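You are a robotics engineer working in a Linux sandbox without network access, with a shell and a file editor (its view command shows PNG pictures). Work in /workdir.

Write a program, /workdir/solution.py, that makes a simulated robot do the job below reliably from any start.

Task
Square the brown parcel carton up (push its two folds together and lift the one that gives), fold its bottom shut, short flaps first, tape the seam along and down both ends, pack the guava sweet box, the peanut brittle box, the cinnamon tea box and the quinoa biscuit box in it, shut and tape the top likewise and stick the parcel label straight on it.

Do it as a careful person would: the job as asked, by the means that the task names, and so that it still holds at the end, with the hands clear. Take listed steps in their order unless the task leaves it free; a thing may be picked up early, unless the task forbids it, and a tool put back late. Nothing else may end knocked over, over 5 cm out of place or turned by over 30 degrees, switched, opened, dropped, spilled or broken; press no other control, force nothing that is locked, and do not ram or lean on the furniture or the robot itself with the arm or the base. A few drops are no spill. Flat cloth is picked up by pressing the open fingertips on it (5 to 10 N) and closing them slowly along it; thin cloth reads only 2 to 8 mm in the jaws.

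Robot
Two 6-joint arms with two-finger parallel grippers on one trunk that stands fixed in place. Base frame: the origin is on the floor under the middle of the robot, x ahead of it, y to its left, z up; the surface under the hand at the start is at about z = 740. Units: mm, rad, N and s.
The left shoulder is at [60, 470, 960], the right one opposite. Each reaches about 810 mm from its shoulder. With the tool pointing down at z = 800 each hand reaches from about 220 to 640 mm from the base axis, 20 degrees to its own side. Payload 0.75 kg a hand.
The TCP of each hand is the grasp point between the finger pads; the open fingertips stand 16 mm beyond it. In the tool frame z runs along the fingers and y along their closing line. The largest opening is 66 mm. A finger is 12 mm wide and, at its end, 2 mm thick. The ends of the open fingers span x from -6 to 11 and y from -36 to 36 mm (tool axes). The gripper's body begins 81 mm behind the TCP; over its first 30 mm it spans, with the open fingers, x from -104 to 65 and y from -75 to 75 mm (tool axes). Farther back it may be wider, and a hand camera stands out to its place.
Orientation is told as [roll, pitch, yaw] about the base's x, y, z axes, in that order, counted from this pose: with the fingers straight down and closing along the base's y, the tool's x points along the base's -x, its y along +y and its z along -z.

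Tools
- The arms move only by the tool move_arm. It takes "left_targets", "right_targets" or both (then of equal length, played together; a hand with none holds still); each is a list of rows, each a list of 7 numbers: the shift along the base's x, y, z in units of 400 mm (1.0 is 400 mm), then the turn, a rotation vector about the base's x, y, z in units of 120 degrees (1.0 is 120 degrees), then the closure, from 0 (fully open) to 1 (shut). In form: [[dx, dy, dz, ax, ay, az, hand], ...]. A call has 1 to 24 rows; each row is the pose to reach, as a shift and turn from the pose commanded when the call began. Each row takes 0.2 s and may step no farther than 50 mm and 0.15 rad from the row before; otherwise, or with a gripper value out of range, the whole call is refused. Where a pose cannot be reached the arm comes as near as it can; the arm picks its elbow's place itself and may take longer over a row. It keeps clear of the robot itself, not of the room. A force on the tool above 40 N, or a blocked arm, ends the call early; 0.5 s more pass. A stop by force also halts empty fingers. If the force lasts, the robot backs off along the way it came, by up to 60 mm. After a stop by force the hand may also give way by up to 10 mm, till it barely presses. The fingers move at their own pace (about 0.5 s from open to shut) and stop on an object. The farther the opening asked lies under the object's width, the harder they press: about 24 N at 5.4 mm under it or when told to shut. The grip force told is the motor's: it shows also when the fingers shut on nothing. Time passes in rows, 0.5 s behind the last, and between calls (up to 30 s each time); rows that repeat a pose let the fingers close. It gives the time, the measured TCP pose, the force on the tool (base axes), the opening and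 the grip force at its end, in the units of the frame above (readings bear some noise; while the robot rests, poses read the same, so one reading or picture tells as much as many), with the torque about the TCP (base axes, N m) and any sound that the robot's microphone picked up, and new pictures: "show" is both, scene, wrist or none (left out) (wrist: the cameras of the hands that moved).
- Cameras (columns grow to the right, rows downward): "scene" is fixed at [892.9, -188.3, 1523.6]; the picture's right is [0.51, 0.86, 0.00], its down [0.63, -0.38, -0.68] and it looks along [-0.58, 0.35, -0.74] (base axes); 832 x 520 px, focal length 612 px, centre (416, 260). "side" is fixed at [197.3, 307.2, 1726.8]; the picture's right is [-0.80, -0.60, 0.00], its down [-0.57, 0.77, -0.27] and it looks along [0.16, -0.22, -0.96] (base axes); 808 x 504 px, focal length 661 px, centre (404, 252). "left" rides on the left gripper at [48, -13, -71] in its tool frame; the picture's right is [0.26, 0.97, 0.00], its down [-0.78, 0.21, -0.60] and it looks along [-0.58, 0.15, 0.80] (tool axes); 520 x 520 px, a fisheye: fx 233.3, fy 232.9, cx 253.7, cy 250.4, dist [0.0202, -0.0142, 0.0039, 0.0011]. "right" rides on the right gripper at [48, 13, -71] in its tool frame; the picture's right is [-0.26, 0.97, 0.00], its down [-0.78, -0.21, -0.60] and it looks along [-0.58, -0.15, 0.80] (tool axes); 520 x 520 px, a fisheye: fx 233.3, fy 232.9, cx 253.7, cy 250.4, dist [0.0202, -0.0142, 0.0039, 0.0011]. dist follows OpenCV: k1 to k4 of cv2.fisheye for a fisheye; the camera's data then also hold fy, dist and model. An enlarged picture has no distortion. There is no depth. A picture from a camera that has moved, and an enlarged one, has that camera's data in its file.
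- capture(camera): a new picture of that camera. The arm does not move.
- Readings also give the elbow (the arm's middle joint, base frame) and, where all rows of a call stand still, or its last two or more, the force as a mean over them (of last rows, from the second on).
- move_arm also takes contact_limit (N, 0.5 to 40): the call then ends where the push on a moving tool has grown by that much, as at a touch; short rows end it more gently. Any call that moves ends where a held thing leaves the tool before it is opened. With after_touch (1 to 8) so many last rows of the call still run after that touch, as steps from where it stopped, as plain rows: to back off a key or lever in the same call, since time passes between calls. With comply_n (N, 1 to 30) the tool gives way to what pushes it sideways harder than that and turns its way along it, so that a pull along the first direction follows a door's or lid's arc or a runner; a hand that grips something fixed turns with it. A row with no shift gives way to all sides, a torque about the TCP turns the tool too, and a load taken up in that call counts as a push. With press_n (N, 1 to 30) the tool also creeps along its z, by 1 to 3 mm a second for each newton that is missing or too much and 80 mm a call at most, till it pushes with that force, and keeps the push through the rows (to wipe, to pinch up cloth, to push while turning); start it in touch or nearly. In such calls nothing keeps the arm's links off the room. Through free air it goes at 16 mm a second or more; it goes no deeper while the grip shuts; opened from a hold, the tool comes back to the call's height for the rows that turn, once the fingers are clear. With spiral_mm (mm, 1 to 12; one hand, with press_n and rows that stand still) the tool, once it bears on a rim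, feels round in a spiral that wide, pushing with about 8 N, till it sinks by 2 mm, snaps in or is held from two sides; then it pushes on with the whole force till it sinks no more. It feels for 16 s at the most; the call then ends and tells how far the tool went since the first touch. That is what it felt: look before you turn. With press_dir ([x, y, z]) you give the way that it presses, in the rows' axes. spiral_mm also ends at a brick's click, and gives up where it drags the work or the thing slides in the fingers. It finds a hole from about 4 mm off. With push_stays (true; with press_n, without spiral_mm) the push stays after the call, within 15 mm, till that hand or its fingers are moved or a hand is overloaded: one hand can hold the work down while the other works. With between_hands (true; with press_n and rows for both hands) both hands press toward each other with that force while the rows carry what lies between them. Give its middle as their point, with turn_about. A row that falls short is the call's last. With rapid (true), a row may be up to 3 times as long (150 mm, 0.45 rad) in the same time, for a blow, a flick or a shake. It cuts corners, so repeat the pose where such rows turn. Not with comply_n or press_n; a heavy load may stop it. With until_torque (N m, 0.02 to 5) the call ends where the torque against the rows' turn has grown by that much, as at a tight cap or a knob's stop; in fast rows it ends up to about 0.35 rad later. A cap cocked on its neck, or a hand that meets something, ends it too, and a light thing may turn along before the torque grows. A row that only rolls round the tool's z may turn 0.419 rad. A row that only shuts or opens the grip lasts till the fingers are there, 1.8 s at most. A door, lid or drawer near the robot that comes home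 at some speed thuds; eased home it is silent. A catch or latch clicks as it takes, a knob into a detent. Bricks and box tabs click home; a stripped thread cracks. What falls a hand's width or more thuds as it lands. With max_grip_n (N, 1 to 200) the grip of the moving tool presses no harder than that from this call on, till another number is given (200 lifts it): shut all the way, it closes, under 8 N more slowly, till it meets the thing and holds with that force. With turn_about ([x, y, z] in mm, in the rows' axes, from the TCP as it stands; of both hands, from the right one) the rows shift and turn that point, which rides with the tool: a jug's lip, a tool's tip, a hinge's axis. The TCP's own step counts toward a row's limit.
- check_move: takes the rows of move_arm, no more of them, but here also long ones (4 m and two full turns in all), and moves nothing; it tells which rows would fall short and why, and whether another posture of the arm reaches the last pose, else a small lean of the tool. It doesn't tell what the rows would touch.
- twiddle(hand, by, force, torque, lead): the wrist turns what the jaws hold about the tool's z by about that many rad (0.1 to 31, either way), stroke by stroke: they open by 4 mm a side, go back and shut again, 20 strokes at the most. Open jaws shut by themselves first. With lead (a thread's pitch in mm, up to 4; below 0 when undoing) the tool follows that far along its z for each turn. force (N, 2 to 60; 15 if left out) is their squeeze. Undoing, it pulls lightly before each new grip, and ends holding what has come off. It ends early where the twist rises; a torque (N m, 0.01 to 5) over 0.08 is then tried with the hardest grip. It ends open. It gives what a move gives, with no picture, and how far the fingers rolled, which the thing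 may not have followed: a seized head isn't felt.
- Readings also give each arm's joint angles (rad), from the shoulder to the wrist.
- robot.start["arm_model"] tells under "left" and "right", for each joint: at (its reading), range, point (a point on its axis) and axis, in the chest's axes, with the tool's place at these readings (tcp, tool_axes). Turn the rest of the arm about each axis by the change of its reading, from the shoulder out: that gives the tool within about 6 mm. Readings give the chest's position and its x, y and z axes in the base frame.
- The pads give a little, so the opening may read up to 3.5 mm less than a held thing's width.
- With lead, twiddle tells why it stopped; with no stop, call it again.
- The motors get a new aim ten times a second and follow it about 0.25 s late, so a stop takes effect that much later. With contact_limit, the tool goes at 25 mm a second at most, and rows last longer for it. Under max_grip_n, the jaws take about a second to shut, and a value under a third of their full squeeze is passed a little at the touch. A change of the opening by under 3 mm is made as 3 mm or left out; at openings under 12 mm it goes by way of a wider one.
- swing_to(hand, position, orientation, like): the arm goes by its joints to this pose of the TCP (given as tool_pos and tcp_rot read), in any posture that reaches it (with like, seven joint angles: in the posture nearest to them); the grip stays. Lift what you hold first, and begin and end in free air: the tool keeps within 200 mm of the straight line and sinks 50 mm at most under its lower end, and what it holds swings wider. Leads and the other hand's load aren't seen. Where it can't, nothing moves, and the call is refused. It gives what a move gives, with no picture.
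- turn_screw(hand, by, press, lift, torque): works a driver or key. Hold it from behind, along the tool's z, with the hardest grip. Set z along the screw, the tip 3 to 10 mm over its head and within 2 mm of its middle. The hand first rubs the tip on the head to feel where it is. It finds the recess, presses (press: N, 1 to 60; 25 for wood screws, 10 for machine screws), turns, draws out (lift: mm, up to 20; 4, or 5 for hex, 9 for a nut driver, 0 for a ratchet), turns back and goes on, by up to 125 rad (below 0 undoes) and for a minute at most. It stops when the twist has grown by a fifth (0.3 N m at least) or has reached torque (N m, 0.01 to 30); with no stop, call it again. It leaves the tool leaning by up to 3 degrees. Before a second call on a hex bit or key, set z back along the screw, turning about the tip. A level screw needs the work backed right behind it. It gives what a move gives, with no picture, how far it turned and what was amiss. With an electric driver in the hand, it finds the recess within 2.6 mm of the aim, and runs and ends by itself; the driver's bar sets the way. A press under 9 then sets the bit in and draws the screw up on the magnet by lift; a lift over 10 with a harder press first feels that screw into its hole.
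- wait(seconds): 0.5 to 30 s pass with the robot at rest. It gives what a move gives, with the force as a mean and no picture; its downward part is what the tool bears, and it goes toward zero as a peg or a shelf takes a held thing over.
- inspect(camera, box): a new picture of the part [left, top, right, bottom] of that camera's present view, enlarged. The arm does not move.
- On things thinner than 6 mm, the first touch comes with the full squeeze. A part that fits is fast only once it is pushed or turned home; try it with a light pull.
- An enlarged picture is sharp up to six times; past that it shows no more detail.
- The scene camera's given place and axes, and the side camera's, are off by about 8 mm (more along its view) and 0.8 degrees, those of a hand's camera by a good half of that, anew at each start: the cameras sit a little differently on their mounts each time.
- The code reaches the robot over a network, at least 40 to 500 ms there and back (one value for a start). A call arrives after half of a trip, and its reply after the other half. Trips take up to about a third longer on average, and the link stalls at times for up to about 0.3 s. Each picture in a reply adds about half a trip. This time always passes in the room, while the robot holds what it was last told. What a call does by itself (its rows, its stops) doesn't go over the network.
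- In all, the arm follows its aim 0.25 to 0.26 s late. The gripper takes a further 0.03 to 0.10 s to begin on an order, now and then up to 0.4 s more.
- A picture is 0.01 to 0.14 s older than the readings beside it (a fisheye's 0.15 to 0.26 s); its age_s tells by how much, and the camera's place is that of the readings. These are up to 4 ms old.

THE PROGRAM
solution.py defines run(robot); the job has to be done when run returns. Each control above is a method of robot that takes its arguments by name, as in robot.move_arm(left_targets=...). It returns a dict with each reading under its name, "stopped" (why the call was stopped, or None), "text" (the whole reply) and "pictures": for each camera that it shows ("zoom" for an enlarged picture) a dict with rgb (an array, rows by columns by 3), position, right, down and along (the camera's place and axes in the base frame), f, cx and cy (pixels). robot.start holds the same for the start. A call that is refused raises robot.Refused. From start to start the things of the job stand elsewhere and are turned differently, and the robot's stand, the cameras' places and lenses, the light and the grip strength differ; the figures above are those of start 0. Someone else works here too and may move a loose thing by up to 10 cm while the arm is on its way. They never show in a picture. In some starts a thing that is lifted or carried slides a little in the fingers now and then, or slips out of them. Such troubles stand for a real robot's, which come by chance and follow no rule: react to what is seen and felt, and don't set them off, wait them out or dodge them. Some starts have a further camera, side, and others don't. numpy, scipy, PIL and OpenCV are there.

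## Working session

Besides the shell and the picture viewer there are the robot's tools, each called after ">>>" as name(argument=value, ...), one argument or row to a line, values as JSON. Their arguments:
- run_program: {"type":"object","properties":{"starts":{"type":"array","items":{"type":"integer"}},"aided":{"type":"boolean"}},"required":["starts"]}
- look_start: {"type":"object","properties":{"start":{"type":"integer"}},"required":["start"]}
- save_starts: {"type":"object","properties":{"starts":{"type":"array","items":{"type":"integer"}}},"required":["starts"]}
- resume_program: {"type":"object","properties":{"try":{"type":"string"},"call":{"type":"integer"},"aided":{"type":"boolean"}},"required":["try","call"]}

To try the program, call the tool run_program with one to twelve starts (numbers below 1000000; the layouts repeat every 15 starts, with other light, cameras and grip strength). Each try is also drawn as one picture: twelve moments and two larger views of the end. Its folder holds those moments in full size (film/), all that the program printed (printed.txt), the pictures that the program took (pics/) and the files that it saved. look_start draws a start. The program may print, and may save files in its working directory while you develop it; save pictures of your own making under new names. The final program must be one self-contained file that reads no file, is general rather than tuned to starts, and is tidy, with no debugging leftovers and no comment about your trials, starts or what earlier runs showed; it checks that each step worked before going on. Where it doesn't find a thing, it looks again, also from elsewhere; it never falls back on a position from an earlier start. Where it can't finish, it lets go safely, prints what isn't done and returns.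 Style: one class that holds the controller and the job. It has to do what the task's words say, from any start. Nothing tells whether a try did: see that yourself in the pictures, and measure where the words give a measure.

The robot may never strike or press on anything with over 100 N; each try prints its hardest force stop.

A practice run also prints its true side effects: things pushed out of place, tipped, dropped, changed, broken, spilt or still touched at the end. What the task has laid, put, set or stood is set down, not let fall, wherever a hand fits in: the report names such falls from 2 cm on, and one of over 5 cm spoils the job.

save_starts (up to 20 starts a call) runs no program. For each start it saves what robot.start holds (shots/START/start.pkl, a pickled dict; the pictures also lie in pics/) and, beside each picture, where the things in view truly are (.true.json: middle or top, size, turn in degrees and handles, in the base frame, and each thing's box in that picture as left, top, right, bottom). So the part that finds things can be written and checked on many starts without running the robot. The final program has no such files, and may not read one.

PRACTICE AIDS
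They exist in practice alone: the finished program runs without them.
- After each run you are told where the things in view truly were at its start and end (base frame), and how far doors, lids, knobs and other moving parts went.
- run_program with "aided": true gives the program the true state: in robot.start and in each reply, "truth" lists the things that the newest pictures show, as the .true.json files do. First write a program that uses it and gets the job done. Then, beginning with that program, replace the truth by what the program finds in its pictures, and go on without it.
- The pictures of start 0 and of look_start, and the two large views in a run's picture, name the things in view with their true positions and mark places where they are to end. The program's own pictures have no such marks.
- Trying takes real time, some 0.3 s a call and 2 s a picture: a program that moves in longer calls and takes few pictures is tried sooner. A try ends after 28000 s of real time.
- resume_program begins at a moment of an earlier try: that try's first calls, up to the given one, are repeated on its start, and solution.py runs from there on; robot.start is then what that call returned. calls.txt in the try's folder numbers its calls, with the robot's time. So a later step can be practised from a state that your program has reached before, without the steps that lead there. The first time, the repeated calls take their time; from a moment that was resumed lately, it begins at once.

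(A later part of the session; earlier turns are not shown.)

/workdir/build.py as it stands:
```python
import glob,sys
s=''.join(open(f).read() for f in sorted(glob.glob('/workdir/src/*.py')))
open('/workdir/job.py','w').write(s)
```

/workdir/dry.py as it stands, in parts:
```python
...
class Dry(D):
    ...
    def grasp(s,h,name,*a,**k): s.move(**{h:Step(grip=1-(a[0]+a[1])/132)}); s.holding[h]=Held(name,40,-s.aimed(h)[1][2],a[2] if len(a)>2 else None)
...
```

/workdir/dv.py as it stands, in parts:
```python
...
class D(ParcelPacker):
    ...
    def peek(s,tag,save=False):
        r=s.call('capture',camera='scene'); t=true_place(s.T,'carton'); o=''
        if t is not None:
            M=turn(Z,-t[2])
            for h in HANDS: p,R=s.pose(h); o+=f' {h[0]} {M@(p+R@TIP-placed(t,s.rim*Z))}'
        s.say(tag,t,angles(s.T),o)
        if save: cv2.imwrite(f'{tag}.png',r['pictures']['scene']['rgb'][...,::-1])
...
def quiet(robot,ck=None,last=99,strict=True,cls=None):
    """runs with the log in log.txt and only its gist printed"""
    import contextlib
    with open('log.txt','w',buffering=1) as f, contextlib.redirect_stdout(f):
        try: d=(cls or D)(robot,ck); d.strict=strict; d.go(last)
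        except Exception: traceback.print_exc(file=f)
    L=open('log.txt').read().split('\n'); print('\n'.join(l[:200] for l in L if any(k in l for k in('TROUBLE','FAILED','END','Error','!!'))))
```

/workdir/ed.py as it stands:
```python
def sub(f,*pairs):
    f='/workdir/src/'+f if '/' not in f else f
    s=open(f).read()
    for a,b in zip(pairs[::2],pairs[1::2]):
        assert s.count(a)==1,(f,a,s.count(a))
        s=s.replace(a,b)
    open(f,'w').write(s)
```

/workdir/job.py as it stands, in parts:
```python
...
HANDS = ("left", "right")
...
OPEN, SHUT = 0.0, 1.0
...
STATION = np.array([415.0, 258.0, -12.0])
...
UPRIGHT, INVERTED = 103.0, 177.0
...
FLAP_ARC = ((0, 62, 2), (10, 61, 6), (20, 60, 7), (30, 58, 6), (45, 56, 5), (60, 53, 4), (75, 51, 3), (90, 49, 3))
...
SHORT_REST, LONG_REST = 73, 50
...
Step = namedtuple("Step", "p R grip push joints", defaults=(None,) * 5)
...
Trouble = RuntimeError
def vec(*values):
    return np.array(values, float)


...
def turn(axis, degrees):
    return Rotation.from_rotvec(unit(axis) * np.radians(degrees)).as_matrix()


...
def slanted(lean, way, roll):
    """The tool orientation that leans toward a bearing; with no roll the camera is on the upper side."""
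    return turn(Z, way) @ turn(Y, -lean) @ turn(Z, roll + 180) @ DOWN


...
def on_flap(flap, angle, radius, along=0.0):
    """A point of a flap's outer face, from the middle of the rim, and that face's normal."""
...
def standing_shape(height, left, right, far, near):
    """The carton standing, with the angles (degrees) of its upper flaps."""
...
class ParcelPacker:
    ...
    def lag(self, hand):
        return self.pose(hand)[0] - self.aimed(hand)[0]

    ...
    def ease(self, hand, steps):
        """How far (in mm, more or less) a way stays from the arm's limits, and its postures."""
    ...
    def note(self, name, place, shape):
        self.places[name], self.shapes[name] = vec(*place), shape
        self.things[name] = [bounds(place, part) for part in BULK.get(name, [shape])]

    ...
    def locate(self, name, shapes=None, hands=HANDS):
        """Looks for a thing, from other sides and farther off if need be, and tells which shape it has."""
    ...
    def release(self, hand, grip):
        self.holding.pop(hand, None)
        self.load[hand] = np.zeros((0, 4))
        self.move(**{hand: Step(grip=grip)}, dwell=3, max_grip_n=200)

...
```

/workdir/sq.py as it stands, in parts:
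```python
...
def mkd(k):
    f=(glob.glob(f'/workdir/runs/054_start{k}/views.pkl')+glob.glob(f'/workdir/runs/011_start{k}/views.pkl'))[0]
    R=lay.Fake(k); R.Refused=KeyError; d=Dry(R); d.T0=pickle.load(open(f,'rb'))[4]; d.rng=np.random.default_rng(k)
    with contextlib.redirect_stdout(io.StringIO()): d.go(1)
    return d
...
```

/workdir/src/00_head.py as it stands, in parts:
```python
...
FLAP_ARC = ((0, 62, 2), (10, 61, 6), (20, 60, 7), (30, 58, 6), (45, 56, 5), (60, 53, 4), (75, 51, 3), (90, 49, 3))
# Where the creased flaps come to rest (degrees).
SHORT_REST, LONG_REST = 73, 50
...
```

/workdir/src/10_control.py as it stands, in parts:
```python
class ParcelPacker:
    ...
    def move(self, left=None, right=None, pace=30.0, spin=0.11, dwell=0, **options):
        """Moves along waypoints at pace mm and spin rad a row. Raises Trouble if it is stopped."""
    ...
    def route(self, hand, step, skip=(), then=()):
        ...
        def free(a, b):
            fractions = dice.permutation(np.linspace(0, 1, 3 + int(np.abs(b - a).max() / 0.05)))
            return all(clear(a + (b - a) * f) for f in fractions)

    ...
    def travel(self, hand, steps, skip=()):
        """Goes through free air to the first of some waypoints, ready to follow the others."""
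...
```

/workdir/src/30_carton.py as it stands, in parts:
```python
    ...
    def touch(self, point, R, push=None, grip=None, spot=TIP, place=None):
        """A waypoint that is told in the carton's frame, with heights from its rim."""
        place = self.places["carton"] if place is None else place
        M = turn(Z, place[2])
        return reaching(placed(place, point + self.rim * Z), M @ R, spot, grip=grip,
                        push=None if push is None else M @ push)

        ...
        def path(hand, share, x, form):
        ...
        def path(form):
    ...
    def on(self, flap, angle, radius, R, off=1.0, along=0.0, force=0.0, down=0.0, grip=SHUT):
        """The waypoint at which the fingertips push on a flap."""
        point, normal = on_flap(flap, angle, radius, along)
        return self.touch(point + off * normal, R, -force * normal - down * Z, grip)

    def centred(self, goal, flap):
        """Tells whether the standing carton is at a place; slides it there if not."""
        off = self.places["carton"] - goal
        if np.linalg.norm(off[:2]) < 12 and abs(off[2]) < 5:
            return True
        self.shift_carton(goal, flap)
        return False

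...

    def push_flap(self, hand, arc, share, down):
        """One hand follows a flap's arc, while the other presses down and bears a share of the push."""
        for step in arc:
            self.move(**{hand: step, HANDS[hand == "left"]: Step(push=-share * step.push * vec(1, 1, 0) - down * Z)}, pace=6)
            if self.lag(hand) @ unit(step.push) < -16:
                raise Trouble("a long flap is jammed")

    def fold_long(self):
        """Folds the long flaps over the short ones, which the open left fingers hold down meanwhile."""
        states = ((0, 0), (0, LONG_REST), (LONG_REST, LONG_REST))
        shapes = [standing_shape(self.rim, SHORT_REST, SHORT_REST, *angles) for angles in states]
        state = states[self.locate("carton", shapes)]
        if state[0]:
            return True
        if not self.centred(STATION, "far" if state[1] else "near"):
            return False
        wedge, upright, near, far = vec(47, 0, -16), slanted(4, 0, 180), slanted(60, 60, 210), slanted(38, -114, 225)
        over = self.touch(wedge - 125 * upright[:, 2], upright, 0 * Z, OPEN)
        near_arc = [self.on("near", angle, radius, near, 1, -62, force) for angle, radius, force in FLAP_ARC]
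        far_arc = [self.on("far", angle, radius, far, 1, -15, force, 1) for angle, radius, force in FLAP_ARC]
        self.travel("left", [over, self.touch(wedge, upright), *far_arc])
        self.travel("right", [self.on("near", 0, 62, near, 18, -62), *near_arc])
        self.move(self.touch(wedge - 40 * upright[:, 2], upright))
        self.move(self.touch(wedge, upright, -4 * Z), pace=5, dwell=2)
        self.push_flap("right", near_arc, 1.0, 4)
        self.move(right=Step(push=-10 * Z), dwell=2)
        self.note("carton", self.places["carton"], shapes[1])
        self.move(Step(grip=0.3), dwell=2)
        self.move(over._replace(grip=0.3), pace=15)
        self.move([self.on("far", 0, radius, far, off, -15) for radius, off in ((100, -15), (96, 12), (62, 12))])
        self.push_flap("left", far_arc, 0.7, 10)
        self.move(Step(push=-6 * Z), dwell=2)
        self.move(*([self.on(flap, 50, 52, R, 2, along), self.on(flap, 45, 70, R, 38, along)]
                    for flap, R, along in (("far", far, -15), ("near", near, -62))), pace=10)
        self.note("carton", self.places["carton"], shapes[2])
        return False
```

```bash
cd /workdir && cat ed.py && cat lg.sh dryall.sh && cat dry.py && python - <<'E'
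import re
s=open('src/30_carton.py').read()
i=s.index('    def push_flap(')
new='''    def push_flap(self, hand, arc, share, down):
        """One hand follows a flap's arc, while the other presses down and bears a share of the push."""
        for step in arc:
            self.move(**{hand: step, HANDS[hand == "left"]: Step(push=-share * step.push * vec(1, 1, 0) - down * Z)}, pace=6)
            if np.linalg.norm(self.lag(hand)) > 22:
                raise Trouble("a long flap is jammed")

    def bending(self, angle, force=0.0, down=0.0, back=0.0, grip=None):
        """The waypoint at which the right hand has the near flap by its corner."""
        (point, normal), R = on_flap("near", angle, 56, -80), turn(Y, angle) @ slanted(70, 90, 0)
        return self.touch(point - 2 * normal - back * R[:, 2], R, force * X - down * Z, grip)

    def fold_long(self):
        """Folds the long flaps over the short ones, which the open left fingers hold down at first.
        The near one is led by its corner and pressed toward the table meanwhile, or the carton would tip."""
        states = ((0, 0), (0, 36), (LONG_REST, 36), (LONG_REST, LONG_REST))
        shapes = [standing_shape(self.rim, SHORT_REST, SHORT_REST, *angles) for angles in states]
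        state = states[self.locate("carton", shapes)]
        if state == states[-1]:
            return True
        if not self.centred(STATION, "far" if state[1] else "near"):
            return False
        wedge, upright, near, far = vec(47, 0, -16), slanted(4, 0, 180), slanted(60, 68, 0), slanted(38, -114, 225)
        over = self.touch(wedge - 125 * upright[:, 2], upright, 0 * Z, OPEN)
        bend = [self.bending(*how) for how in ((0, 0, 12), (10, 4, 13), (20, 5, 12), (30, 3, 11), (45, 1, 9), (60, 0, 7), (72, 0, 8))]
        near_arc = [self.on("near", angle, radius, near, 1, -62, force) for angle, radius, force in FLAP_ARC[4:]]
        far_arc = [self.on("far", angle, radius, far, 1, -35, force, 1) for angle, radius, force in FLAP_ARC]
        self.travel("left", [over, self.touch(wedge, upright), *far_arc])
        self.travel("right", [self.bending(state[1], back=70, grip=0.45), *bend])
        self.move(self.touch(wedge - 40 * upright[:, 2], upright))
        self.move(self.touch(wedge, upright, -4 * Z), pace=5, dwell=2)
        self.move(right=self.bending(state[1]), pace=12, dwell=1)
        self.grasp("right", "flap", 1.0, 9.0)
        self.push_flap("right", bend, 0.0, 4)
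        self.note("carton", self.places["carton"], shapes[1])
        self.move(Step(grip=0.3), dwell=2)
        self.move(over._replace(grip=0.3), pace=15)
        self.move([self.on("far", 0, radius, far, off, -35) for radius, off in ((100, -15), (96, 12), (62, 12))])
        self.push_flap("left", far_arc, 1.0, 8)
        self.move(Step(push=-10 * Z), self.bending(38), pace=6, dwell=1)
        self.release("right", 0.6)
        self.move(right=[self.bending(38, back=60), self.on("near", 36, 60, near, 30, -125), self.on("near", 36, 58, near, 8, -62)], pace=15)
        self.push_flap("right", near_arc, 0.5, 10)
        self.move(Step(push=-6 * Z), Step(push=-6 * Z), dwell=2)
        self.move(*([self.on(flap, 50, 52, R, 2, along), self.on(flap, 45, 70, R, 38, along)]
                    for flap, R, along in (("far", far, -35), ("near", near, -62))), pace=10)
        self.note("carton", self.places["carton"], shapes[-1])
        return False
'''
open('src/30_carton.py','w').write(s[:i]+new)
E
python build.py
cat > solution.py <<'E'
import sys; sys.path.insert(0,'/workdir')
from dv import *
class E(D):
    k=0
    def push_flap(s, hand, arc, share, down):
        s.peek(f'w{s.k}',True)
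        for i,step in enumerate(arc):
            try: super().push_flap(hand,[step],share,down)
            finally: s.peek(f'n{s.k}{i}',True)
        s.k+=1
def run(robot):
    d=E(robot,'s06')
    try: d.fold_long(); d.peek('end',True)
    except Trouble as e: print(e)
E
LAST=7 bash dryall.sh 10 11; tail -8 /tmp/dry.txt
```

```text
def sub(f,*pairs):
    f='/workdir/src/'+f if '/' not in f else f
    s=open(f).read()
    for a,b in zip(pairs[::2],pairs[1::2]):
        assert s.count(a)==1,(f,a,s.count(a))
        s=s.replace(a,b)
    open(f,'w').write(s)
# lg.sh run [grep pattern for moves]
cd /workdir/runs; for d in $1_start*; do echo "--- $d"; if [ -z "$2" ]; then sed -n '9,$p' $d/log.txt | cut -c1-170; else grep -E "$2" $d/moves.txt | sed 's/  */ /g; s/\[ /[/g; s/ w 0.0//g' | cut -c1-200; fi; done
cd /workdir; python3 build.py && OMP_NUM_THREADS=1 python3 dry.py "$@" > /tmp/dry.txt; awk '/^---/{s=$3} /TROUBLE/{print s,$0} /END/{e=e" "s":"$4} END{print e}' /tmp/dry.txt | cut -c1-220
awk '/^---/{s=$3} /near/{k=$4" "$5" "$6" "$7" "$8; if(last[k]!=s){n[k]=n[k]" "s}; last[k]=s; if(!(k in m)||$3<m[k])m[k]=$3} END{for(k in n)print k,"min",m[k],"in",n[k]}' /tmp/dry.txt | sort
import os,sys,io,contextlib
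os.environ['DRY']='1'
from dv import *
import lay
from multiprocessing import Pool
class Dry(D):
    def joints(s,h): return s.aim[h] if hasattr(s,'aim') and h in s.aim else s.read_joints(h)
    def sync(s,h): pass
    def look(s,h): return dict(hand=h)
    def tour(s): s.move(*(Step(vec(330,-300*side_of(h),1040),DOWN,joints=True) for h in HANDS)); return []
    def find(s,name,views,shapes,radius=130.):
        if s.stage==0: p=true_place(s.T0,name); p[2]=wrap(p[2],180); s.note(name,p,shapes[0]); return 0
        if name=='carton' and JIT: s.note(name,s.places[name]+s.rng.uniform(-1,1,3)*JIT*vec(1,1,.4),s.shapes[name])
        return next((i for i,x in enumerate(shapes) if x.shape==s.shapes[name].shape and np.allclose(x,s.shapes[name])),len(shapes)-1)
    def confirm(s,*a): pass
    def see_gun(s): pass
    def tape_shows(s,v,e): return True
    def width(s,h): return 66*(1-s.grip[h])
    def grasp(s,h,name,*a,**k): s.move(**{h:Step(grip=1-(a[0]+a[1])/132)}); s.holding[h]=Held(name,40,-s.aimed(h)[1][2],a[2] if len(a)>2 else None)
    def play(s,rows,options):
        s.ncall+=1; worst=(999,'',''); lim=(999,)
        for i in range(len(next(iter(rows.values())))):
            for h,path in rows.items(): s.aim[h],s.grip[h],s.push[h]=path[i]
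            for h in rows:
                worst=min(worst,(*min((g,n) for n,g in s.clearances(h,s.aim[h],skip=('carton',),fingers=False).items()),h)); q=s.aim[h]
                lim=min(lim,(150*np.minimum(q-JOINT_RANGE[:,0],JOINT_RANGE[:,1]-q).min(),'lim',h),(605.9-np.linalg.norm(s.arm_chain(h,q)[0][3]-s.shoulder(h)),'reach',h))
        fr=sys._getframe(1)
        while fr.f_code.co_name in('play','move','call'): fr=fr.f_back
        for w in (worst,lim):
            if w[0]<8 and not (w[1] in('table','board') and len(s.load[w[2]])) and w[1]!='tilt' and not (w[1]=='label' and fr.f_code.co_name=='stick_label') and not (w[1]=='gun' and fr.f_code.co_name in('take_gun','grasp','release','put_back')): s.say('   near %.0f'%w[0],*w[1:],fr.f_code.co_name,fr.f_lineno)
        s.reading=dict(s.reading,clock=s.reading['clock']+.2*(i+1)+1.0,left_wrist_torque=[0,0,0])
        if 'tape_right'==fr.f_code.co_name and np.linalg.norm(s.push['left'][:2])>5: s.reading['left_wrist_torque']=list(-.5*s.pose('left')[1][:,2])
JIT=float(os.environ.get('JIT',0))
def one(k):
    f=(glob.glob(f'/workdir/runs/054_start{k}/views.pkl')+glob.glob(f'/workdir/runs/011_start{k}/views.pkl'))[0]
    o=io.StringIO()
    with contextlib.redirect_stdout(o):
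        R=lay.Fake(k); R.Refused=KeyError; d=Dry(R); d.T0=pickle.load(open(f,'rb'))[4]; d.rng=np.random.default_rng(k); d.go(int(os.environ.get('LAST',99)))
    return o.getvalue()
if __name__=='__main__':
    ks=[int(a) for a in sys.argv[1:]] or range(15)
    for k,o in zip(ks,Pool(2).map(one,ks)):
        print('--- start',k); print(o if len(ks)==1 else '\n'.join(l for l in o.split('\n') if '==' not in l and l))
10  102 TROUBLE the right hand cannot reach [314. 137. 990.] [('fold_long', 1222), ('move', 465), ('plan', 444)]
11  103 TROUBLE the right hand cannot reach [314. 137. 990.] [('fold_long', 1222), ('move', 465), ('plan', 444)]
 10:6 11:6
 102 FAILED fold the bottom's long flaps 
 102 END stage 6 t=295
--- start 11
   3   slide [375.  219.    2.1] [405. 230. -25.]
  11   folds [405. 230. -25.] 2 (30, -30)
 103 TROUBLE the right hand cannot reach [314. 137. 990.] [('fold_long', 1222), ('move', 465), ('plan', 444)]
 103 FAILED fold the bottom's long flaps 
 103 END stage 6 t=301
```

```bash
cd /workdir && cat sq.py | head -30; sed -n 1222p job.py; cat > t30.py <<'E'
from sq import *
d=mkd(10); d.rim=INVERTED
for rim in (INVERTED,UPRIGHT):
  d.rim=rim; d.note('carton',STATION,standing_shape(rim,73,73,0,0))
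  for lean in (55,60,65,70,75):
   for way in (90,80,70,60):
    def b(angle,back=0):
        (point, normal), R = on_flap("near", angle, 56, -80), turn(Y, angle) @ slanted(lean, 90, 0)
        return d.touch(point - 2 * normal - back * R[:, 2], R)
    near=slanted(60,way,0)
    st=[b(0,70),b(0),b(30),b(72),b(38),b(38,60),d.on("near", 36, 60, near, 30, -125), d.on("near", 36, 58, near, 8, -62), d.on("near", 90, 49, near, 1, -62)]
    m,w=d.ease('right',st)
    if way==70: print(rim,lean,way,'%.0f'%m, None if w is None else (np.round(w.min(0),2).tolist(),np.round(w.max(0),2).tolist()))
E
python t30.py
```

```text
from dry import *
def mkd(k):
    f=(glob.glob(f'/workdir/runs/054_start{k}/views.pkl')+glob.glob(f'/workdir/runs/011_start{k}/views.pkl'))[0]
    R=lay.Fake(k); R.Refused=KeyError; d=Dry(R); d.T0=pickle.load(open(f,'rb'))[4]; d.rng=np.random.default_rng(k)
    with contextlib.redirect_stdout(io.StringIO()): d.go(1)
    return d
if __name__=='__main__':
  for k in range(15):
    d=mkd(k)
    print(k,'carton',d.places['carton'],'gun',d.places['gun'],'board',d.places['board'],'label',d.places['label'], 'goods ymax', max(placed(d.places[n],d.shapes[n])[...,1].max() for n in GOODS).round())
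        self.move(right=[self.bending(38, back=60), self.on("near", 36, 60, near, 30, -125), self.on("near", 36, 58, near, 8, -62)], pace=15)
177.0 55 70 -inf None
177.0 60 70 -inf None
177.0 65 70 -inf None
177.0 70 70 -inf None
177.0 75 70 -1 ([0.94, 0.47, 0.94, 0.99, -0.4, 0.53], [1.23, 0.94, 1.65, 2.68, 0.75, 2.37])
103.0 55 70 -inf None
103.0 60 70 -inf None
103.0 65 70 2 ([0.89, 0.56, 0.84, 1.58, -0.26, 0.85], [1.23, 1.18, 1.59, 2.38, 0.9, 2.38])
103.0 70 70 4 ([0.92, 0.58, 0.96, 1.65, -0.26, 0.58], [1.23, 1.13, 1.65, 2.43, 0.84, 2.22])
103.0 75 70 8 ([0.94, 0.62, 1.01, 1.65, -0.26, 0.41], [1.23, 1.1, 1.69, 2.6, 0.8, 2.07])
```

```bash
cd /workdir && cat > t30.py <<'E'
from sq import *
d=mkd(10); d.rim=INVERTED
def worst(f):
    out=[]
    for rim in (INVERTED,UPRIGHT):
        d.rim=rim; ms=[]
        for off in ((0,0,0),(10,0,5),(-10,0,5),(10,0,-5),(-10,0,-5),(0,11,0)):
            d.note('carton',STATION+off,standing_shape(rim,73,73,0,0)); ms.append(d.ease('right',f())[0])
        out+=[ms[0],min(ms)]
    return np.round(out)
for lean in (45,50,55,60,65,70,75,80,90):
    def b(angle,back=0):
        (point, normal), R = on_flap("near", angle, 56, -80), turn(Y, angle) @ slanted(lean, 90, 0)
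        return d.touch(point - 2 * normal - back * R[:, 2], R)
    print('pinch',lean,worst(lambda:[b(0,70),b(0),b(20),b(45),b(72),b(38),b(38,60)]))
for lean in (50,55,60,65,70):
  for way in (100,90,75,60,45):
    near=slanted(lean,way,0)
    print('push',lean,way,worst(lambda:[d.on("near", 36, 58, near, 25, -62),d.on("near", 36, 58, near, 1, -62), d.on("near", 90, 49, near, 1, -62)]))
E
python t30.py
```

```text
pinch 45 [-inf -inf -inf -inf]
pinch 50 [-inf -inf -inf -inf]
pinch 55 [-inf -inf -inf -inf]
pinch 60 [ 18. -inf -inf -inf]
pinch 65 [ 21.  -1.   6. -inf]
pinch 70 [ 18.  -3.  13. -inf]
pinch 75 [27. 13. 18.  6.]
pinch 80 [40. 17. 21.  9.]
pinch 90 [40.  6. 24.  4.]
push 50 100 [  2. -inf  13. -inf]
push 50 90 [12.  2. 24. 13.]
push 50 75 [-inf -inf   2. -inf]
push 50 60 [  4. -inf  19.   4.]
push 50 45 [-inf -inf -inf -inf]
push 55 100 [15.  3. 19.  4.]
push 55 90 [26. 13. 30. 21.]
push 55 75 [  3. -inf  11. -inf]
push 55 60 [18.  3. 26. 15.]
push 55 45 [-inf -inf   1. -inf]
push 60 100 [26. 13. 22.  9.]
push 60 90 [39. 25. 29. 10.]
push 60 75 [ 14. -inf  -0. -inf]
push 60 60 [30. 14. 29. 20.]
push 60 45 [  2. -inf   7. -inf]
push 65 100 [37. 21. 23. 11.]
push 65 90 [31. 11. 19. -1.]
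push 65 75 [ -1. -inf  -6. -14.]
push 65 60 [40. 24. 29. 20.]
push 65 45 [ 11. -inf   8. -inf]
push 70 100 [40. 28. 22. 10.]
push 70 90 [21.  1. 23.  7.]
push 70 75 [ -5. -inf   8. -inf]
push 70 60 [40. 22. 28. 19.]
push 70 45 [ 19. -inf   8. -inf]
```

```bash
cd /workdir && python - <<'E'
from ed import sub
sub('30_carton.py','slanted(70, 90, 0)','slanted(78, 90, 0)','slanted(60, 68, 0)','slanted(63, 60, 0)',
'''        self.move(right=[self.bending(38, back=60), self.on("near", 36, 60, near, 30, -125), self.on("near", 36, 58, near, 8, -62)], pace=15)
''','''        self.move(right=self.bending(38, back=70), pace=15)
        self.travel("right", [self.on("near", 36, 58, near, 48, -62), *near_arc])
        self.move(right=self.on("near", 36, 58, near, 6, -62), pace=12)
''')
E
JIT=6 LAST=7 bash dryall.sh 10 11 3 5; tail -4 /tmp/dry.txt
```

```text
 10:7 11:7 3:7 5:7
reach left stand_up 1073  min 6 in  5
  27   slide [415.8 291.8 -34.3] [409.8 290.  -33. ]
  34   folds [409.  295.7 -31.1] 2 (30, -30)
  67    near 6 reach left stand_up 1073
 150 END stage 7 t=448
```

>>> resume_program(
  try="068_start10",
  call=126,
  aided=true,
)

```text
start 10: the program ran to its end; ended at 378 s after 66 calls; force stops 0; side effects: none; picture: runs/070_start10/film.png
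truly, at the start (base frame, mm): guava sweet box middle [415.0, -50.0, 768.0], turned -85.0 degrees; brown parcel carton inside top [499.0, 308.0, 818.0], turned -96.0 degrees; peanut brittle box middle [425.0, -162.0, 766.0], turned -85.0 degrees; cinnamon tea box middle [501.0, -43.0, 769.0], turned -85.0 degrees; quinoa biscuit box middle [510.0, -154.0, 767.0], turned -85.0 degrees; parcel label middle [624.0, -91.0, 815.0], turned -74.0 degrees; brown parcel carton front bottom flap middle [455.0, 313.0, 742.0], turned to 0.0 degrees (shut 90.0, open 0.0); brown parcel carton left bottom flap middle [462.0, 347.0, 748.0], turned to 0.0 degrees (shut 90.0, open 0.0); brown parcel carton back bottom flap middle [439.0, 163.0, 751.0], turned to 0.0 degrees (shut 90.0, open 0.0); brown parcel carton right bottom flap middle [440.0, 128.0, 744.0], turned to -0.0 degrees (shut 90.0, open 0.0); brown parcel carton left wall middle [547.0, 338.0, 748.0], turned to 2.0 degrees (shut 90.0, open 0.0); brown parcel carton back wall middle [528.0, 154.0, 751.0], turned to 178.0 degrees (shut 90.0, open 0.0); brown parcel carton right wall middle [524.0, 119.0, 744.0], turned to 2.0 degrees (shut 90.0, open 0.0); brown parcel carton left top flap middle [631.0, 330.0, 748.0], turned to 0.0 degrees (shut 90.0, open 0.0); brown parcel carton front top flap middle [631.0, 294.0, 742.0], turned to 0.0 degrees (shut 90.0, open 0.0); brown parcel carton back top flap middle [616.0, 145.0, 751.0], turned to 0.0 degrees (shut 90.0, open 0.0)
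truly, at the end (base frame, mm): brown parcel carton middle [349.0, 278.0, 866.0], turned -100.0 degrees; guava sweet box middle [415.0, -50.0, 768.0], turned -85.0 degrees; brown parcel carton inside top [425.0, 265.0, 911.0], turned -100.0 degrees; peanut brittle box middle [425.0, -162.0, 766.0], turned -85.0 degrees; cinnamon tea box middle [501.0, -43.0, 769.0], turned -85.0 degrees; quinoa biscuit box middle [510.0, -154.0, 767.0], turned -85.0 degrees; parcel label middle [624.0, -91.0, 815.0], turned -74.0 degrees; brown parcel carton back bottom flap middle [471.0, 258.0, 940.0], turned to 52.9 degrees (shut 90.0, open 0.0); brown parcel carton front bottom flap middle [378.0, 273.0, 942.0], turned to 49.0 degrees (shut 90.0, open 0.0); brown parcel carton right bottom flap middle [413.0, 193.0, 915.0], turned to 87.1 degrees (shut 90.0, open 0.0); brown parcel carton back wall middle [501.0, 253.0, 866.0], turned to 89.7 degrees (shut 90.0, open 0.0); brown parcel carton right wall middle [407.0, 155.0, 866.0], turned to 90.3 degrees (shut 90.0, open 0.0); brown parcel carton left bottom flap middle [438.0, 338.0, 915.0], turned to 87.4 degrees (shut 90.0, open 0.0); brown parcel carton left wall middle [444.0, 376.0, 866.0], turned to 90.3 degrees (shut 90.0, open 0.0); brown parcel carton right top flap middle [406.0, 155.0, 782.0], turned to -0.0 degrees (shut 90.0, open 0.0); brown parcel carton front top flap middle [350.0, 278.0, 778.0], turned to 0.5 degrees (shut 90.0, open 0.0)
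truly, parts that move: brown parcel carton front bottom flap turns from 90 (shut) to 0 (open) degrees: 0 at the start, -0.8 to 90.3 on the way, 49 at the end; brown parcel carton left bottom flap turns from 90 (shut) to 0 (open) degrees: 0 at the start, 0 to 105.6 on the way, 87.4 at the end; brown parcel carton back bottom flap turns from 90 (shut) to 0 (open) degrees: 0 at the start, 0 to 90.3 on the way, 52.9 at the end; brown parcel carton right bottom flap turns from 90 (shut) to 0 (open) degrees: -0 at the start, -0 to 98.4 on the way, 87.1 at the end; brown parcel carton left wall turns from 90 (shut) to 0 (open) degrees: 2 at the start, 2 to 90.6 on the way, 90.3 at the end; brown parcel carton back wall turns from 90 (shut) to 0 (open) degrees: 178 at the start, 89.4 to 178 on the way, 89.7 at the end; brown parcel carton right wall turns from 90 (shut) to 0 (open) degrees: 2 at the start, 2 to 90.6 on the way, 90.3 at the end; brown parcel carton left top flap turns from 90 (shut) to 0 (open) degrees: 0 at the start, 0 to 0 on the way, -0 at the end
.7 268.8  -8.2] wall 88/88 b:105,98,-1,1 t:-0,?,?,1  l [ 45.2  -3.  -20.3] r [-77.3 -80.8  57.4]
 140 n00 [424.6 268.1  -8.2] wall 88/88 b:105,98,-1,0 t:-0,?,?,1  l [ 45.1  -2.6 -20.3] r [-77.4 -80.6  56.6]
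 142 n01 [424.6 267.5  -8. ] wall 88/88 b:105,98,9,0 t:-0,?,?,2  l [ 45.1  -2.6 -20.1] r [-68.  -81.3  55.8]
 144 n02 [425.  267.8  -8.1] wall 88/88 b:105,98,20,0 t:-0,?,?,2  l [ 45.1  -2.4 -20.1] r [-58.4 -80.9  53.2]
 146 n03 [424.9 267.7  -8.1] wall 88/88 b:105,98,30,0 t:-0,?,?,2  l [ 45.2  -2.5 -20.2] r [-50.3 -80.6  49.3]
 148 n04 [424.8 267.4  -8.2] wall 88/88 b:106,98,44,0 t:-0,?,?,2  l [ 45.   -2.6 -20.2] r [-39.5 -80.7  41.3]
 150 n05 [424.5 267.2  -8.5] wall 88/88 b:105,98,60,0 t:?,0,?,1  l [ 45.1  -2.3 -20.2] r [-30.2 -79.1  29.6]
 152 n06 [424.2 266.7  -8.9] wall 88/88 b:105,98,73,0 t:?,0,?,0  l [ 45.1  -2.7 -20.3] r [-25.4 -78.2  18.7]
 156 w1 [423.9 267.1  -9.6] wall ?/90 b:89,89,73,1 t:?,0,2,0  l [ 90.5 -35.6  65.4] r [-25.4 -78.1  17.6]
 158 n10 [423.9 267.1  -9.7] wall 90/90 b:89,89,74,4 t:?,0,2,?  l [ 81.  -34.5  59.8] r [-25.2 -78.1  16.8]
 160 n11 [422.5 267.5  -9.4] wall 90/90 b:89,89,74,14 t:?,0,3,?  l [ 69.2 -34.7  58.3] r [-25.  -78.3  16.3]
 162 n12 [421.2 267.9  -9.3] wall 90/90 b:89,89,74,23 t:?,0,4,?  l [ 60.2 -34.4  55.8] r [-24.8 -78.4  16.5]
 164 n13 [420.9 268.3  -9.3] wall 90/90 b:89,89,74,32 t:?,0,4,?  l [ 52.1 -34.1  51.9] r [-24.9 -78.7  16.4]
 166 n14 [420.4 268.5  -9.4] wall 90/90 b:89,89,74,46 t:?,0,4,?  l [ 43.8 -33.5  41.9] r [-24.7 -78.7  16.5]
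 168 n15 [420.9 268.4  -9.4] wall 90/90 b:89,89,74,58 t:?,0,4,?  l [ 36.5 -32.8  33. ] r [-24.9 -78.7  16.6]
 170 n16 [423.1 267.7  -9.5] wall 90/90 b:89,89,74,74 t:?,0,?,1  l [ 31.2 -32.3  20.6] r [-24.9 -79.2  16.3]
 172 n17 [424.4 266.8  -9.6] wall 90/90 b:90,90,74,90 t:?,0,?,2  l [ 28.9 -31.5   6.2] r [-24.8 -78.8  16.4]
 181 w2 [424.3 265.5  -9.6] wall 90/90 b:90,90,38,90 t:?,-0,?,2  l [ 28.9 -29.5   3. ] r [-48.4 -63.4  49.9]
 183 n20 [424.3 265.5  -9.6] wall 90/90 b:90,90,60,90 t:?,-0,?,2  l [ 29.1 -29.5   3.1] r [-27.9 -65.7  35.7]
 185 n21 [424.3 265.5  -9.6] wall 90/90 b:90,90,68,90 t:?,-0,?,2  l [ 29.  -29.5   3. ] r [-28.  -63.4  27.2]
 187 n22 [424.3 265.5  -9.6] wall 90/90 b:90,90,76,90 t:?,-0,?,2  l [ 29.  -29.5   3.1] r [-30.2 -61.1  18.7]
 189 n23 [424.3 265.5  -9.6] wall 90/90 b:90,90,89,90 t:?,-0,?,2  l [ 29.  -29.5   3. ] r [-30.3 -60.7   8.5]
 192 end [425.1 265.5  -9.7] wall 90/90 b:87,87,49,53 t:?,-0,0,?  l [ 53.5 -33.1  77.6] r [-54.4 -62.6  74.2]
```

```bash
cd /workdir && python - <<'E'
s=open('src/30_carton.py').read()
i=s.index('    def fold_long(')
new='''    def fold_long(self):
        """Folds the long flaps over the short ones, which the open left fingers hold down at first.
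        The near one is led by its corner and pressed toward the table meanwhile, or the carton would tip."""
        states = ((0, 0), (0, 36), (LONG_REST, 36), (LONG_REST, LONG_REST))
        shapes = [standing_shape(self.rim, SHORT_REST, SHORT_REST, *angles) for angles in states]
        far_angle, near_angle = states[self.locate("carton", shapes)]
        if near_angle == LONG_REST:
            return True
        if not far_angle and not self.centred(STATION, "far" if near_angle else "near"):
            return False
        upright, near, far = slanted(4, 0, 180), slanted(63, 60, 0), slanted(38, -114, 225)
        wedge = [self.touch(vec(47, 0, -16) - back * upright[:, 2], upright, -force * Z, grip)
                 for back, force, grip in ((125, 0, OPEN), (40, 0, OPEN), (0, 4, OPEN), (0, 0, 0.3), (125, 0, 0.3))]
        bend = [self.bending(*how) for how in BEND_ARC if how[0] >= near_angle]
        near_arc = [self.on("near", angle, radius, near, 3, -62, force) for angle, radius, force in FLAP_ARC[4:]]
        far_arc = [self.on("far", angle, radius, far, 1, -35, force, 1) for angle, radius, force in FLAP_ARC if angle >= far_angle]
        if not near_angle:
            self.travel("left", wedge)
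        self.travel("right", [self.bending(near_angle, back=70, grip=0.45), *bend])
        if not near_angle:
            self.move(wedge[1])
            self.move(wedge[2], pace=5, dwell=2)
        self.move(right=self.bending(near_angle), pace=12, dwell=1)
        self.grasp("right", "flap", 1.0, 9.0)
        self.push_flap("right", bend, 0.0, 4 * (not near_angle))
        self.note("carton", self.places["carton"], shapes[1 + bool(far_angle)])
        if not near_angle:
            self.move(wedge[3], dwell=2)
            self.move(wedge[4], pace=15)
        self.travel("left", [self.on("far", far_angle, 62, far, 20 + 0.6 * far_angle, -35), *far_arc])
        self.move(self.on("far", far_angle, 62, far, 7, -35), pace=12)
        self.push_flap("left", far_arc, 1.0, 8)
        self.move(Step(push=-10 * Z), self.bending(38), pace=6, dwell=1)
        self.release("right", 0.6)
        self.move(right=self.bending(38, back=70), pace=15)
        self.travel("right", [self.on("near", 36, 58, near, 48, -62), *near_arc])
        self.move(right=self.on("near", 36, 58, near, 12, -62), pace=12)
        self.push_flap("right", near_arc, 0.5, 10)
        self.move(Step(push=-6 * Z), Step(push=-6 * Z), dwell=2)
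        self.move(*([self.on(flap, 50, 52, R, 2, along), self.on(flap, 45, 70, R, 45, along)]
                    for flap, R, along in (("far", far, -35), ("near", near, -62))), pace=10)
        self.note("carton", self.places["carton"], shapes[-1])
        return False
'''
open('src/30_carton.py','w').write(s[:i]+new)
from ed import sub
sub('00_head.py','''# Where the creased''','''# Angle of a long flap that is led by its corner, and the force on it across and down.
BEND_ARC = ((0, 0, 12), (10, 4, 13), (20, 5, 12), (30, 3, 11), (45, 1, 9), (60, 0, 7), (72, 0, 8))
# Where the creased''')
E
JIT=6 LAST=8 bash dryall.sh 10 11 3 5
cat > solution.py <<'E'
import sys; sys.path.insert(0,'/workdir')
from dv import *
def run(robot): quiet(robot,'s06',last=10)
E
```

```text
 10:8 11:8 3:8 5:8
background left travel 631  min 2 in  11
reach left stand_up 1075  min 6 in  5
```

>>> resume_program(
  try="068_start10",
  call=126,
  aided=true,
)

```text
start 10: the program ran to its end; ended at 343 s after 30 calls; force stops 0; side effects: parcel front bottom is still touched; parcel back bottom is still touched; parcel right bottom is still touched; picture: runs/071_start10/film.png
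truly, at the start (base frame, mm): guava sweet box middle [415.0, -50.0, 768.0], turned -85.0 degrees; brown parcel carton inside top [499.0, 308.0, 818.0], turned -96.0 degrees; peanut brittle box middle [425.0, -162.0, 766.0], turned -85.0 degrees; cinnamon tea box middle [501.0, -43.0, 769.0], turned -85.0 degrees; quinoa biscuit box middle [510.0, -154.0, 767.0], turned -85.0 degrees; parcel label middle [624.0, -91.0, 815.0], turned -74.0 degrees; brown parcel carton front bottom flap middle [455.0, 313.0, 742.0], turned to 0.0 degrees (shut 90.0, open 0.0); brown parcel carton left bottom flap middle [462.0, 347.0, 748.0], turned to 0.0 degrees (shut 90.0, open 0.0); brown parcel carton back bottom flap middle [439.0, 163.0, 751.0], turned to 0.0 degrees (shut 90.0, open 0.0); brown parcel carton right bottom flap middle [440.0, 128.0, 744.0], turned to -0.0 degrees (shut 90.0, open 0.0); brown parcel carton left wall middle [547.0, 338.0, 748.0], turned to 2.0 degrees (shut 90.0, open 0.0); brown parcel carton back wall middle [528.0, 154.0, 751.0], turned to 178.0 degrees (shut 90.0, open 0.0); brown parcel carton right wall middle [524.0, 119.0, 744.0], turned to 2.0 degrees (shut 90.0, open 0.0); brown parcel carton left top flap middle [631.0, 330.0, 748.0], turned to 0.0 degrees (shut 90.0, open 0.0); brown parcel carton front top flap middle [631.0, 294.0, 742.0], turned to 0.0 degrees (shut 90.0, open 0.0); brown parcel carton back top flap middle [616.0, 145.0, 751.0], turned to 0.0 degrees (shut 90.0, open 0.0)
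truly, at the end (base frame, mm): brown parcel carton middle [348.0, 277.0, 866.0], turned -100.0 degrees; guava sweet box middle [415.0, -50.0, 768.0], turned -85.0 degrees; brown parcel carton inside top [424.0, 263.0, 911.0], turned -100.0 degrees; peanut brittle box middle [425.0, -162.0, 766.0], turned -85.0 degrees; cinnamon tea box middle [501.0, -43.0, 769.0], turned -85.0 degrees; quinoa biscuit box middle [510.0, -154.0, 767.0], turned -85.0 degrees; parcel label middle [624.0, -91.0, 815.0], turned -74.0 degrees; brown parcel carton right bottom flap middle [409.0, 194.0, 914.0], turned to 89.3 degrees (shut 90.0, open 0.0); brown parcel carton back bottom flap middle [505.0, 255.0, 955.0], turned to -7.7 degrees (shut 90.0, open 0.0); brown parcel carton right wall middle [405.0, 156.0, 866.0], turned to 92.4 degrees (shut 90.0, open 0.0); brown parcel carton front bottom flap middle [384.0, 270.0, 928.0], turned to 73.6 degrees (shut 90.0, open 0.0); brown parcel carton back wall middle [500.0, 256.0, 866.0], turned to 87.6 degrees (shut 90.0, open 0.0); brown parcel carton left bottom flap middle [439.0, 339.0, 915.0], turned to 88.0 degrees (shut 90.0, open 0.0); brown parcel carton right top flap middle [404.0, 157.0, 781.0], turned to 0.0 degrees (shut 90.0, open 0.0); brown parcel carton left wall middle [444.0, 377.0, 866.0], turned to 92.4 degrees (shut 90.0, open 0.0); brown parcel carton back top flap middle [501.0, 256.0, 778.0], turned to -1.5 degrees (shut 90.0, open 0.0)
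truly, parts that move: brown parcel carton front bottom flap turns from 90 (shut) to 0 (open) degrees: 0 at the start, -1 to 74.7 on the way, 73.6 at the end; brown parcel carton left bottom flap turns from 90 (shut) to 0 (open) degrees: 0 at the start, 0 to 105.8 on the way, 88 at the end; brown parcel carton back bottom flap turns from 90 (shut) to 0 (open) degrees: 0 at the start, -14.4 to 11 on the way, -7.7 at the end; brown parcel carton right bottom flap turns from 90 (shut) to 0 (open) degrees: -0 at the start, -0 to 98.2 on the way, 89.3 at the end; brown parcel carton left wall turns from 90 (shut) to 0 (open) degrees: 2 at the start, 2 to 92.4 on the way, 92.4 at the end; brown parcel carton back wall turns from 90 (shut) to 0 (open) degrees: 178 at the start, 87.6 to 178 on the way, 87.6 at the end; brown parcel carton right wall turns from 90 (shut) to 0 (open) degrees: 2 at the start, 2 to 92.4 on the way, 92.4 at the end; brown parcel carton left top flap turns from 90 (shut) to 0 (open) degrees: 0 at the start, 0 to 0 on the way, -0 at the end
 156 TROUBLE a long flap is jammed [('fold_long', 1226), ('push_flap', 1188)]
 156 FAILED fold the bottom's long flaps 
 156 END stage 6 t=343
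```

```bash
cd /workdir && cat runs/071_start10/log.txt; bash lg.sh 071 . | tail -12; tail -12 runs/071_start10/calls.txt | cut -c1-200
```

```text
resume /workdir/runs/068_start10/s06_126.ck
 126 == 6 fold the bottom's long flaps t=292/0
 130   loca carton 0 [423.5 266.2  -9.5] moved [-2.  -3.2 -1. ] err [ 2.4  1.3 -0.8] q70 s98 wall 87/87 b:73,73,0,0 t:?,0,1,?
 156 TROUBLE a long flap is jammed [('fold_long', 1226), ('push_flap', 1188)]
 156 FAILED fold the bottom's long flaps 
 156 END stage 6 t=343
145 fold_long 1222 | l [45.6 0.1 -20.2] lag [-1.4 0. -4.2] F [-0.2 -0.4 0. ] w 46.2 
146 fold_long 1223 | l [37.3 2.5 107.8] lag [-1. 2.4 -0.9] F [0.6 -0.9 -3.5] w 46.2 
147 travel 631 | l [101.3 -26.7 76.7] lag [1.9 8.6 14.7] F [-8. 4.3 11.6] 
148 fold_long 1225 | l [91. -26.6 78.6] lag [4.4 8.7 16.7] F [5.7 3.7 16.3] 
149 push_flap 1186 | l [83.4 -26.9 79.1] lag [2.8 8.4 17.2] F [7.5 3.3 16.3] | r [-21.6 -78.3 16.6] lag [2.1 1.7 -0.7] F [-0.5 3.7 6.5] w 2.4 
150 push_flap 1186 | l [70.6 -28.2 77.7] lag [0.7 7. 17.2] F [4.3 3.2 17.9] | r [-18.7 -79.4 15.7] lag [4.9 0.6 -1.6] F [-0.9 5.2 7.1] w 2.4 
151 push_flap 1186 | l [51.6 -44.2 56.5] lag [-7.4 -9.6 -0.8] F [3.2 -1.3 1.4] | r [-15. -80.4 15.5] lag [8.4 -0.4 -1.7] F [-2.4 2.8 8.1] w 2.5 
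152 push_flap 1186 | l [43.2 -41.8 41. ] lag [-6.8 -7.2 -10.7] F [9.8 -1.5 -0.3] | r [-14.8 -80.2 15.5] lag [8.6 -0.2 -1.7] F [-3.1 -0.5 7.4] w 2.5 
153 push_flap 1186 | l [32.4 -39.2 32.7] lag [-6.7 -4.6 -9. ] F [9.6 -1. 1.8] | r [-15.1 -80.2 15.5] lag [8.3 -0.2 -1.7] F [1.6 8.7 7.8] w 2.5 
154 push_flap 1186 | l [29.1 -37.4 30.1] lag [-3.5 -2.7 1.1] F [6.5 -0. 8.5] | r [-19.4 -79.6 15.7] lag [4.2 0.4 -1.6] F [0.3 6.8 9.4] w 2.4 
155 push_flap 1186 | l [30. -35.1 26.5] lag [1. -0.3 10.7] F [4.3 0.5 14.2] | r [-23.6 -78.4 16.2] lag [0.2 1.6 -1.1] F [2.7 9.9 8.2] w 2.3 
156 push_flap 1186 | l [37.3 -35.8 23.8] lag [8.3 -0.7 21.1] F [2.9 1.7 30.7] | r [-24.6 -78. 15.8] lag [-0.8 2. -1.5] F [1.3 7.5 7.6] w 2.3 
145 325.8 s move_arm
146 328.2 s move_arm
147 332.9 s move_arm
148 334.1 s move_arm
149 334.9 s move_arm
150 336.2 s move_arm
151 337.2 s move_arm
152 338.2 s move_arm
153 339.4 s move_arm
154 340.6 s move_arm
155 341.9 s move_arm
156 343.1 s move_arm
```

```bash
cd /workdir && python - <<'E'
from ed import sub
sub('30_carton.py','''        self.travel("left", [self.on("far", far_angle, 62, far, 20 + 0.6 * far_angle, -35), *far_arc])
        self.move(self.on("far", far_angle, 62, far, 7, -35), pace=12)
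''','''        self.travel("left", [self.on("far", far_angle, 112, far, 18, -35), *far_arc])
        self.move([self.on("far", far_angle, radius, far, off, -35) for radius, off in ((70, 18), (62, 7))], pace=12)
''')
sub('10_control.py','np.abs(b - a).max() / 0.05','np.abs(b - a).max() / 0.035')
E
JIT=6 LAST=8 bash dryall.sh 10 11 3 5
```

```text
11  106 TROUBLE the left hand cannot reach [ 511.  205. 1043.] [('fold_long', 1224), ('travel', 631), ('route', 592)]
 10:8 11:6 3:8 5:8
reach left stand_up 1075  min 6 in  5
reach left travel 631  min 8 in  10
```

>>> resume_program(
  try="068_start10",
  call=126,
  aided=true,
)

```text
start 10: the program ran to its end; ended at 775 s after 184 calls; force stops 0; side effects: none; picture: runs/072_start10/film.png
truly, at the start (base frame, mm): guava sweet box middle [415.0, -50.0, 768.0], turned -85.0 degrees; brown parcel carton inside top [499.0, 308.0, 818.0], turned -96.0 degrees; peanut brittle box middle [425.0, -162.0, 766.0], turned -85.0 degrees; cinnamon tea box middle [501.0, -43.0, 769.0], turned -85.0 degrees; quinoa biscuit box middle [510.0, -154.0, 767.0], turned -85.0 degrees; parcel label middle [624.0, -91.0, 815.0], turned -74.0 degrees; brown parcel carton front bottom flap middle [455.0, 313.0, 742.0], turned to 0.0 degrees (shut 90.0, open 0.0); brown parcel carton left bottom flap middle [462.0, 347.0, 748.0], turned to 0.0 degrees (shut 90.0, open 0.0); brown parcel carton back bottom flap middle [439.0, 163.0, 751.0], turned to 0.0 degrees (shut 90.0, open 0.0); brown parcel carton right bottom flap middle [440.0, 128.0, 744.0], turned to -0.0 degrees (shut 90.0, open 0.0); brown parcel carton left wall middle [547.0, 338.0, 748.0], turned to 2.0 degrees (shut 90.0, open 0.0); brown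 parcel carton back wall middle [528.0, 154.0, 751.0], turned to 178.0 degrees (shut 90.0, open 0.0); brown parcel carton right wall middle [524.0, 119.0, 744.0], turned to 2.0 degrees (shut 90.0, open 0.0); brown parcel carton left top flap middle [631.0, 330.0, 748.0], turned to 0.0 degrees (shut 90.0, open 0.0); brown parcel carton front top flap middle [631.0, 294.0, 742.0], turned to 0.0 degrees (shut 90.0, open 0.0); brown parcel carton back top flap middle [616.0, 145.0, 751.0], turned to 0.0 degrees (shut 90.0, open 0.0)
truly, at the end (base frame, mm): brown parcel carton middle [348.0, 254.0, 866.0], turned -101.0 degrees; guava sweet box middle [415.0, -50.0, 768.0], turned -85.0 degrees; brown parcel carton inside top [423.0, 239.0, 911.0], turned -101.0 degrees; peanut brittle box middle [425.0, -162.0, 766.0], turned -85.0 degrees; cinnamon tea box middle [501.0, -43.0, 769.0], turned -85.0 degrees; quinoa biscuit box middle [510.0, -154.0, 767.0], turned -85.0 degrees; parcel label middle [624.0, -91.0, 815.0], turned -74.0 degrees; brown parcel carton right bottom flap middle [409.0, 167.0, 913.0], turned to 90.0 degrees (shut 90.0, open 0.0); brown parcel carton right wall middle [401.0, 130.0, 866.0], turned to 90.3 degrees (shut 90.0, open 0.0); brown parcel carton front bottom flap middle [385.0, 246.0, 917.0], turned to 90.3 degrees (shut 90.0, open 0.0); brown parcel carton back bottom flap middle [461.0, 232.0, 917.0], turned to 90.3 degrees (shut 90.0, open 0.0); brown parcel carton back wall middle [499.0, 225.0, 866.0], turned to 89.7 degrees (shut 90.0, open 0.0); brown parcel carton right top flap middle [401.0, 130.0, 782.0], turned to 0.1 degrees (shut 90.0, open 0.0); brown parcel carton left bottom flap middle [438.0, 311.0, 913.0], turned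 to 90.0 degrees (shut 90.0, open 0.0); brown parcel carton back top flap middle [498.0, 225.0, 778.0], turned to 0.9 degrees (shut 90.0, open 0.0); brown parcel carton left wall middle [446.0, 349.0, 866.0], turned to 90.3 degrees (shut 90.0, open 0.0)
truly, parts that move: brown parcel carton front bottom flap turns from 90 (shut) to 0 (open) degrees: 0 at the start, -0.7 to 90.3 on the way, 90.3 at the end; brown parcel carton left bottom flap turns from 90 (shut) to 0 (open) degrees: 0 at the start, 0 to 105.6 on the way, 90 at the end; brown parcel carton back bottom flap turns from 90 (shut) to 0 (open) degrees: 0 at the start, 0 to 90.3 on the way, 90.3 at the end; brown parcel carton right bottom flap turns from 90 (shut) to 0 (open) degrees: -0 at the start, -0 to 98.5 on the way, 90 at the end; brown parcel carton left wall turns from 90 (shut) to 0 (open) degrees: 2 at the start, 2 to 90.6 on the way, 90.3 at the end; brown parcel carton back wall turns from 90 (shut) to 0 (open) degrees: 178 at the start, 89.4 to 178 on the way, 89.7 at the end; brown parcel carton right wall turns from 90 (shut) to 0 (open) degrees: 2 at the start, 2 to 90.6 on the way, 90.3 at the end; brown parcel carton left top flap turns from 90 (shut) to 0 (open) degrees: 0 at the start, 0 to 0 on the way, -0 at the end
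 310 !! stopped in row 1 (left hand): the held thing left the tool; the commanded pose is now the measured one
 310 TROUBLE a move was cut short (stopped in row 1 (left hand): the held thing left the tool; the commanded pose is now the measured one) [('tape', 1311), ('move', 472), ('play', 55)]
 310 FAILED tape the bottom 
 310 END stage 7 t=774
```

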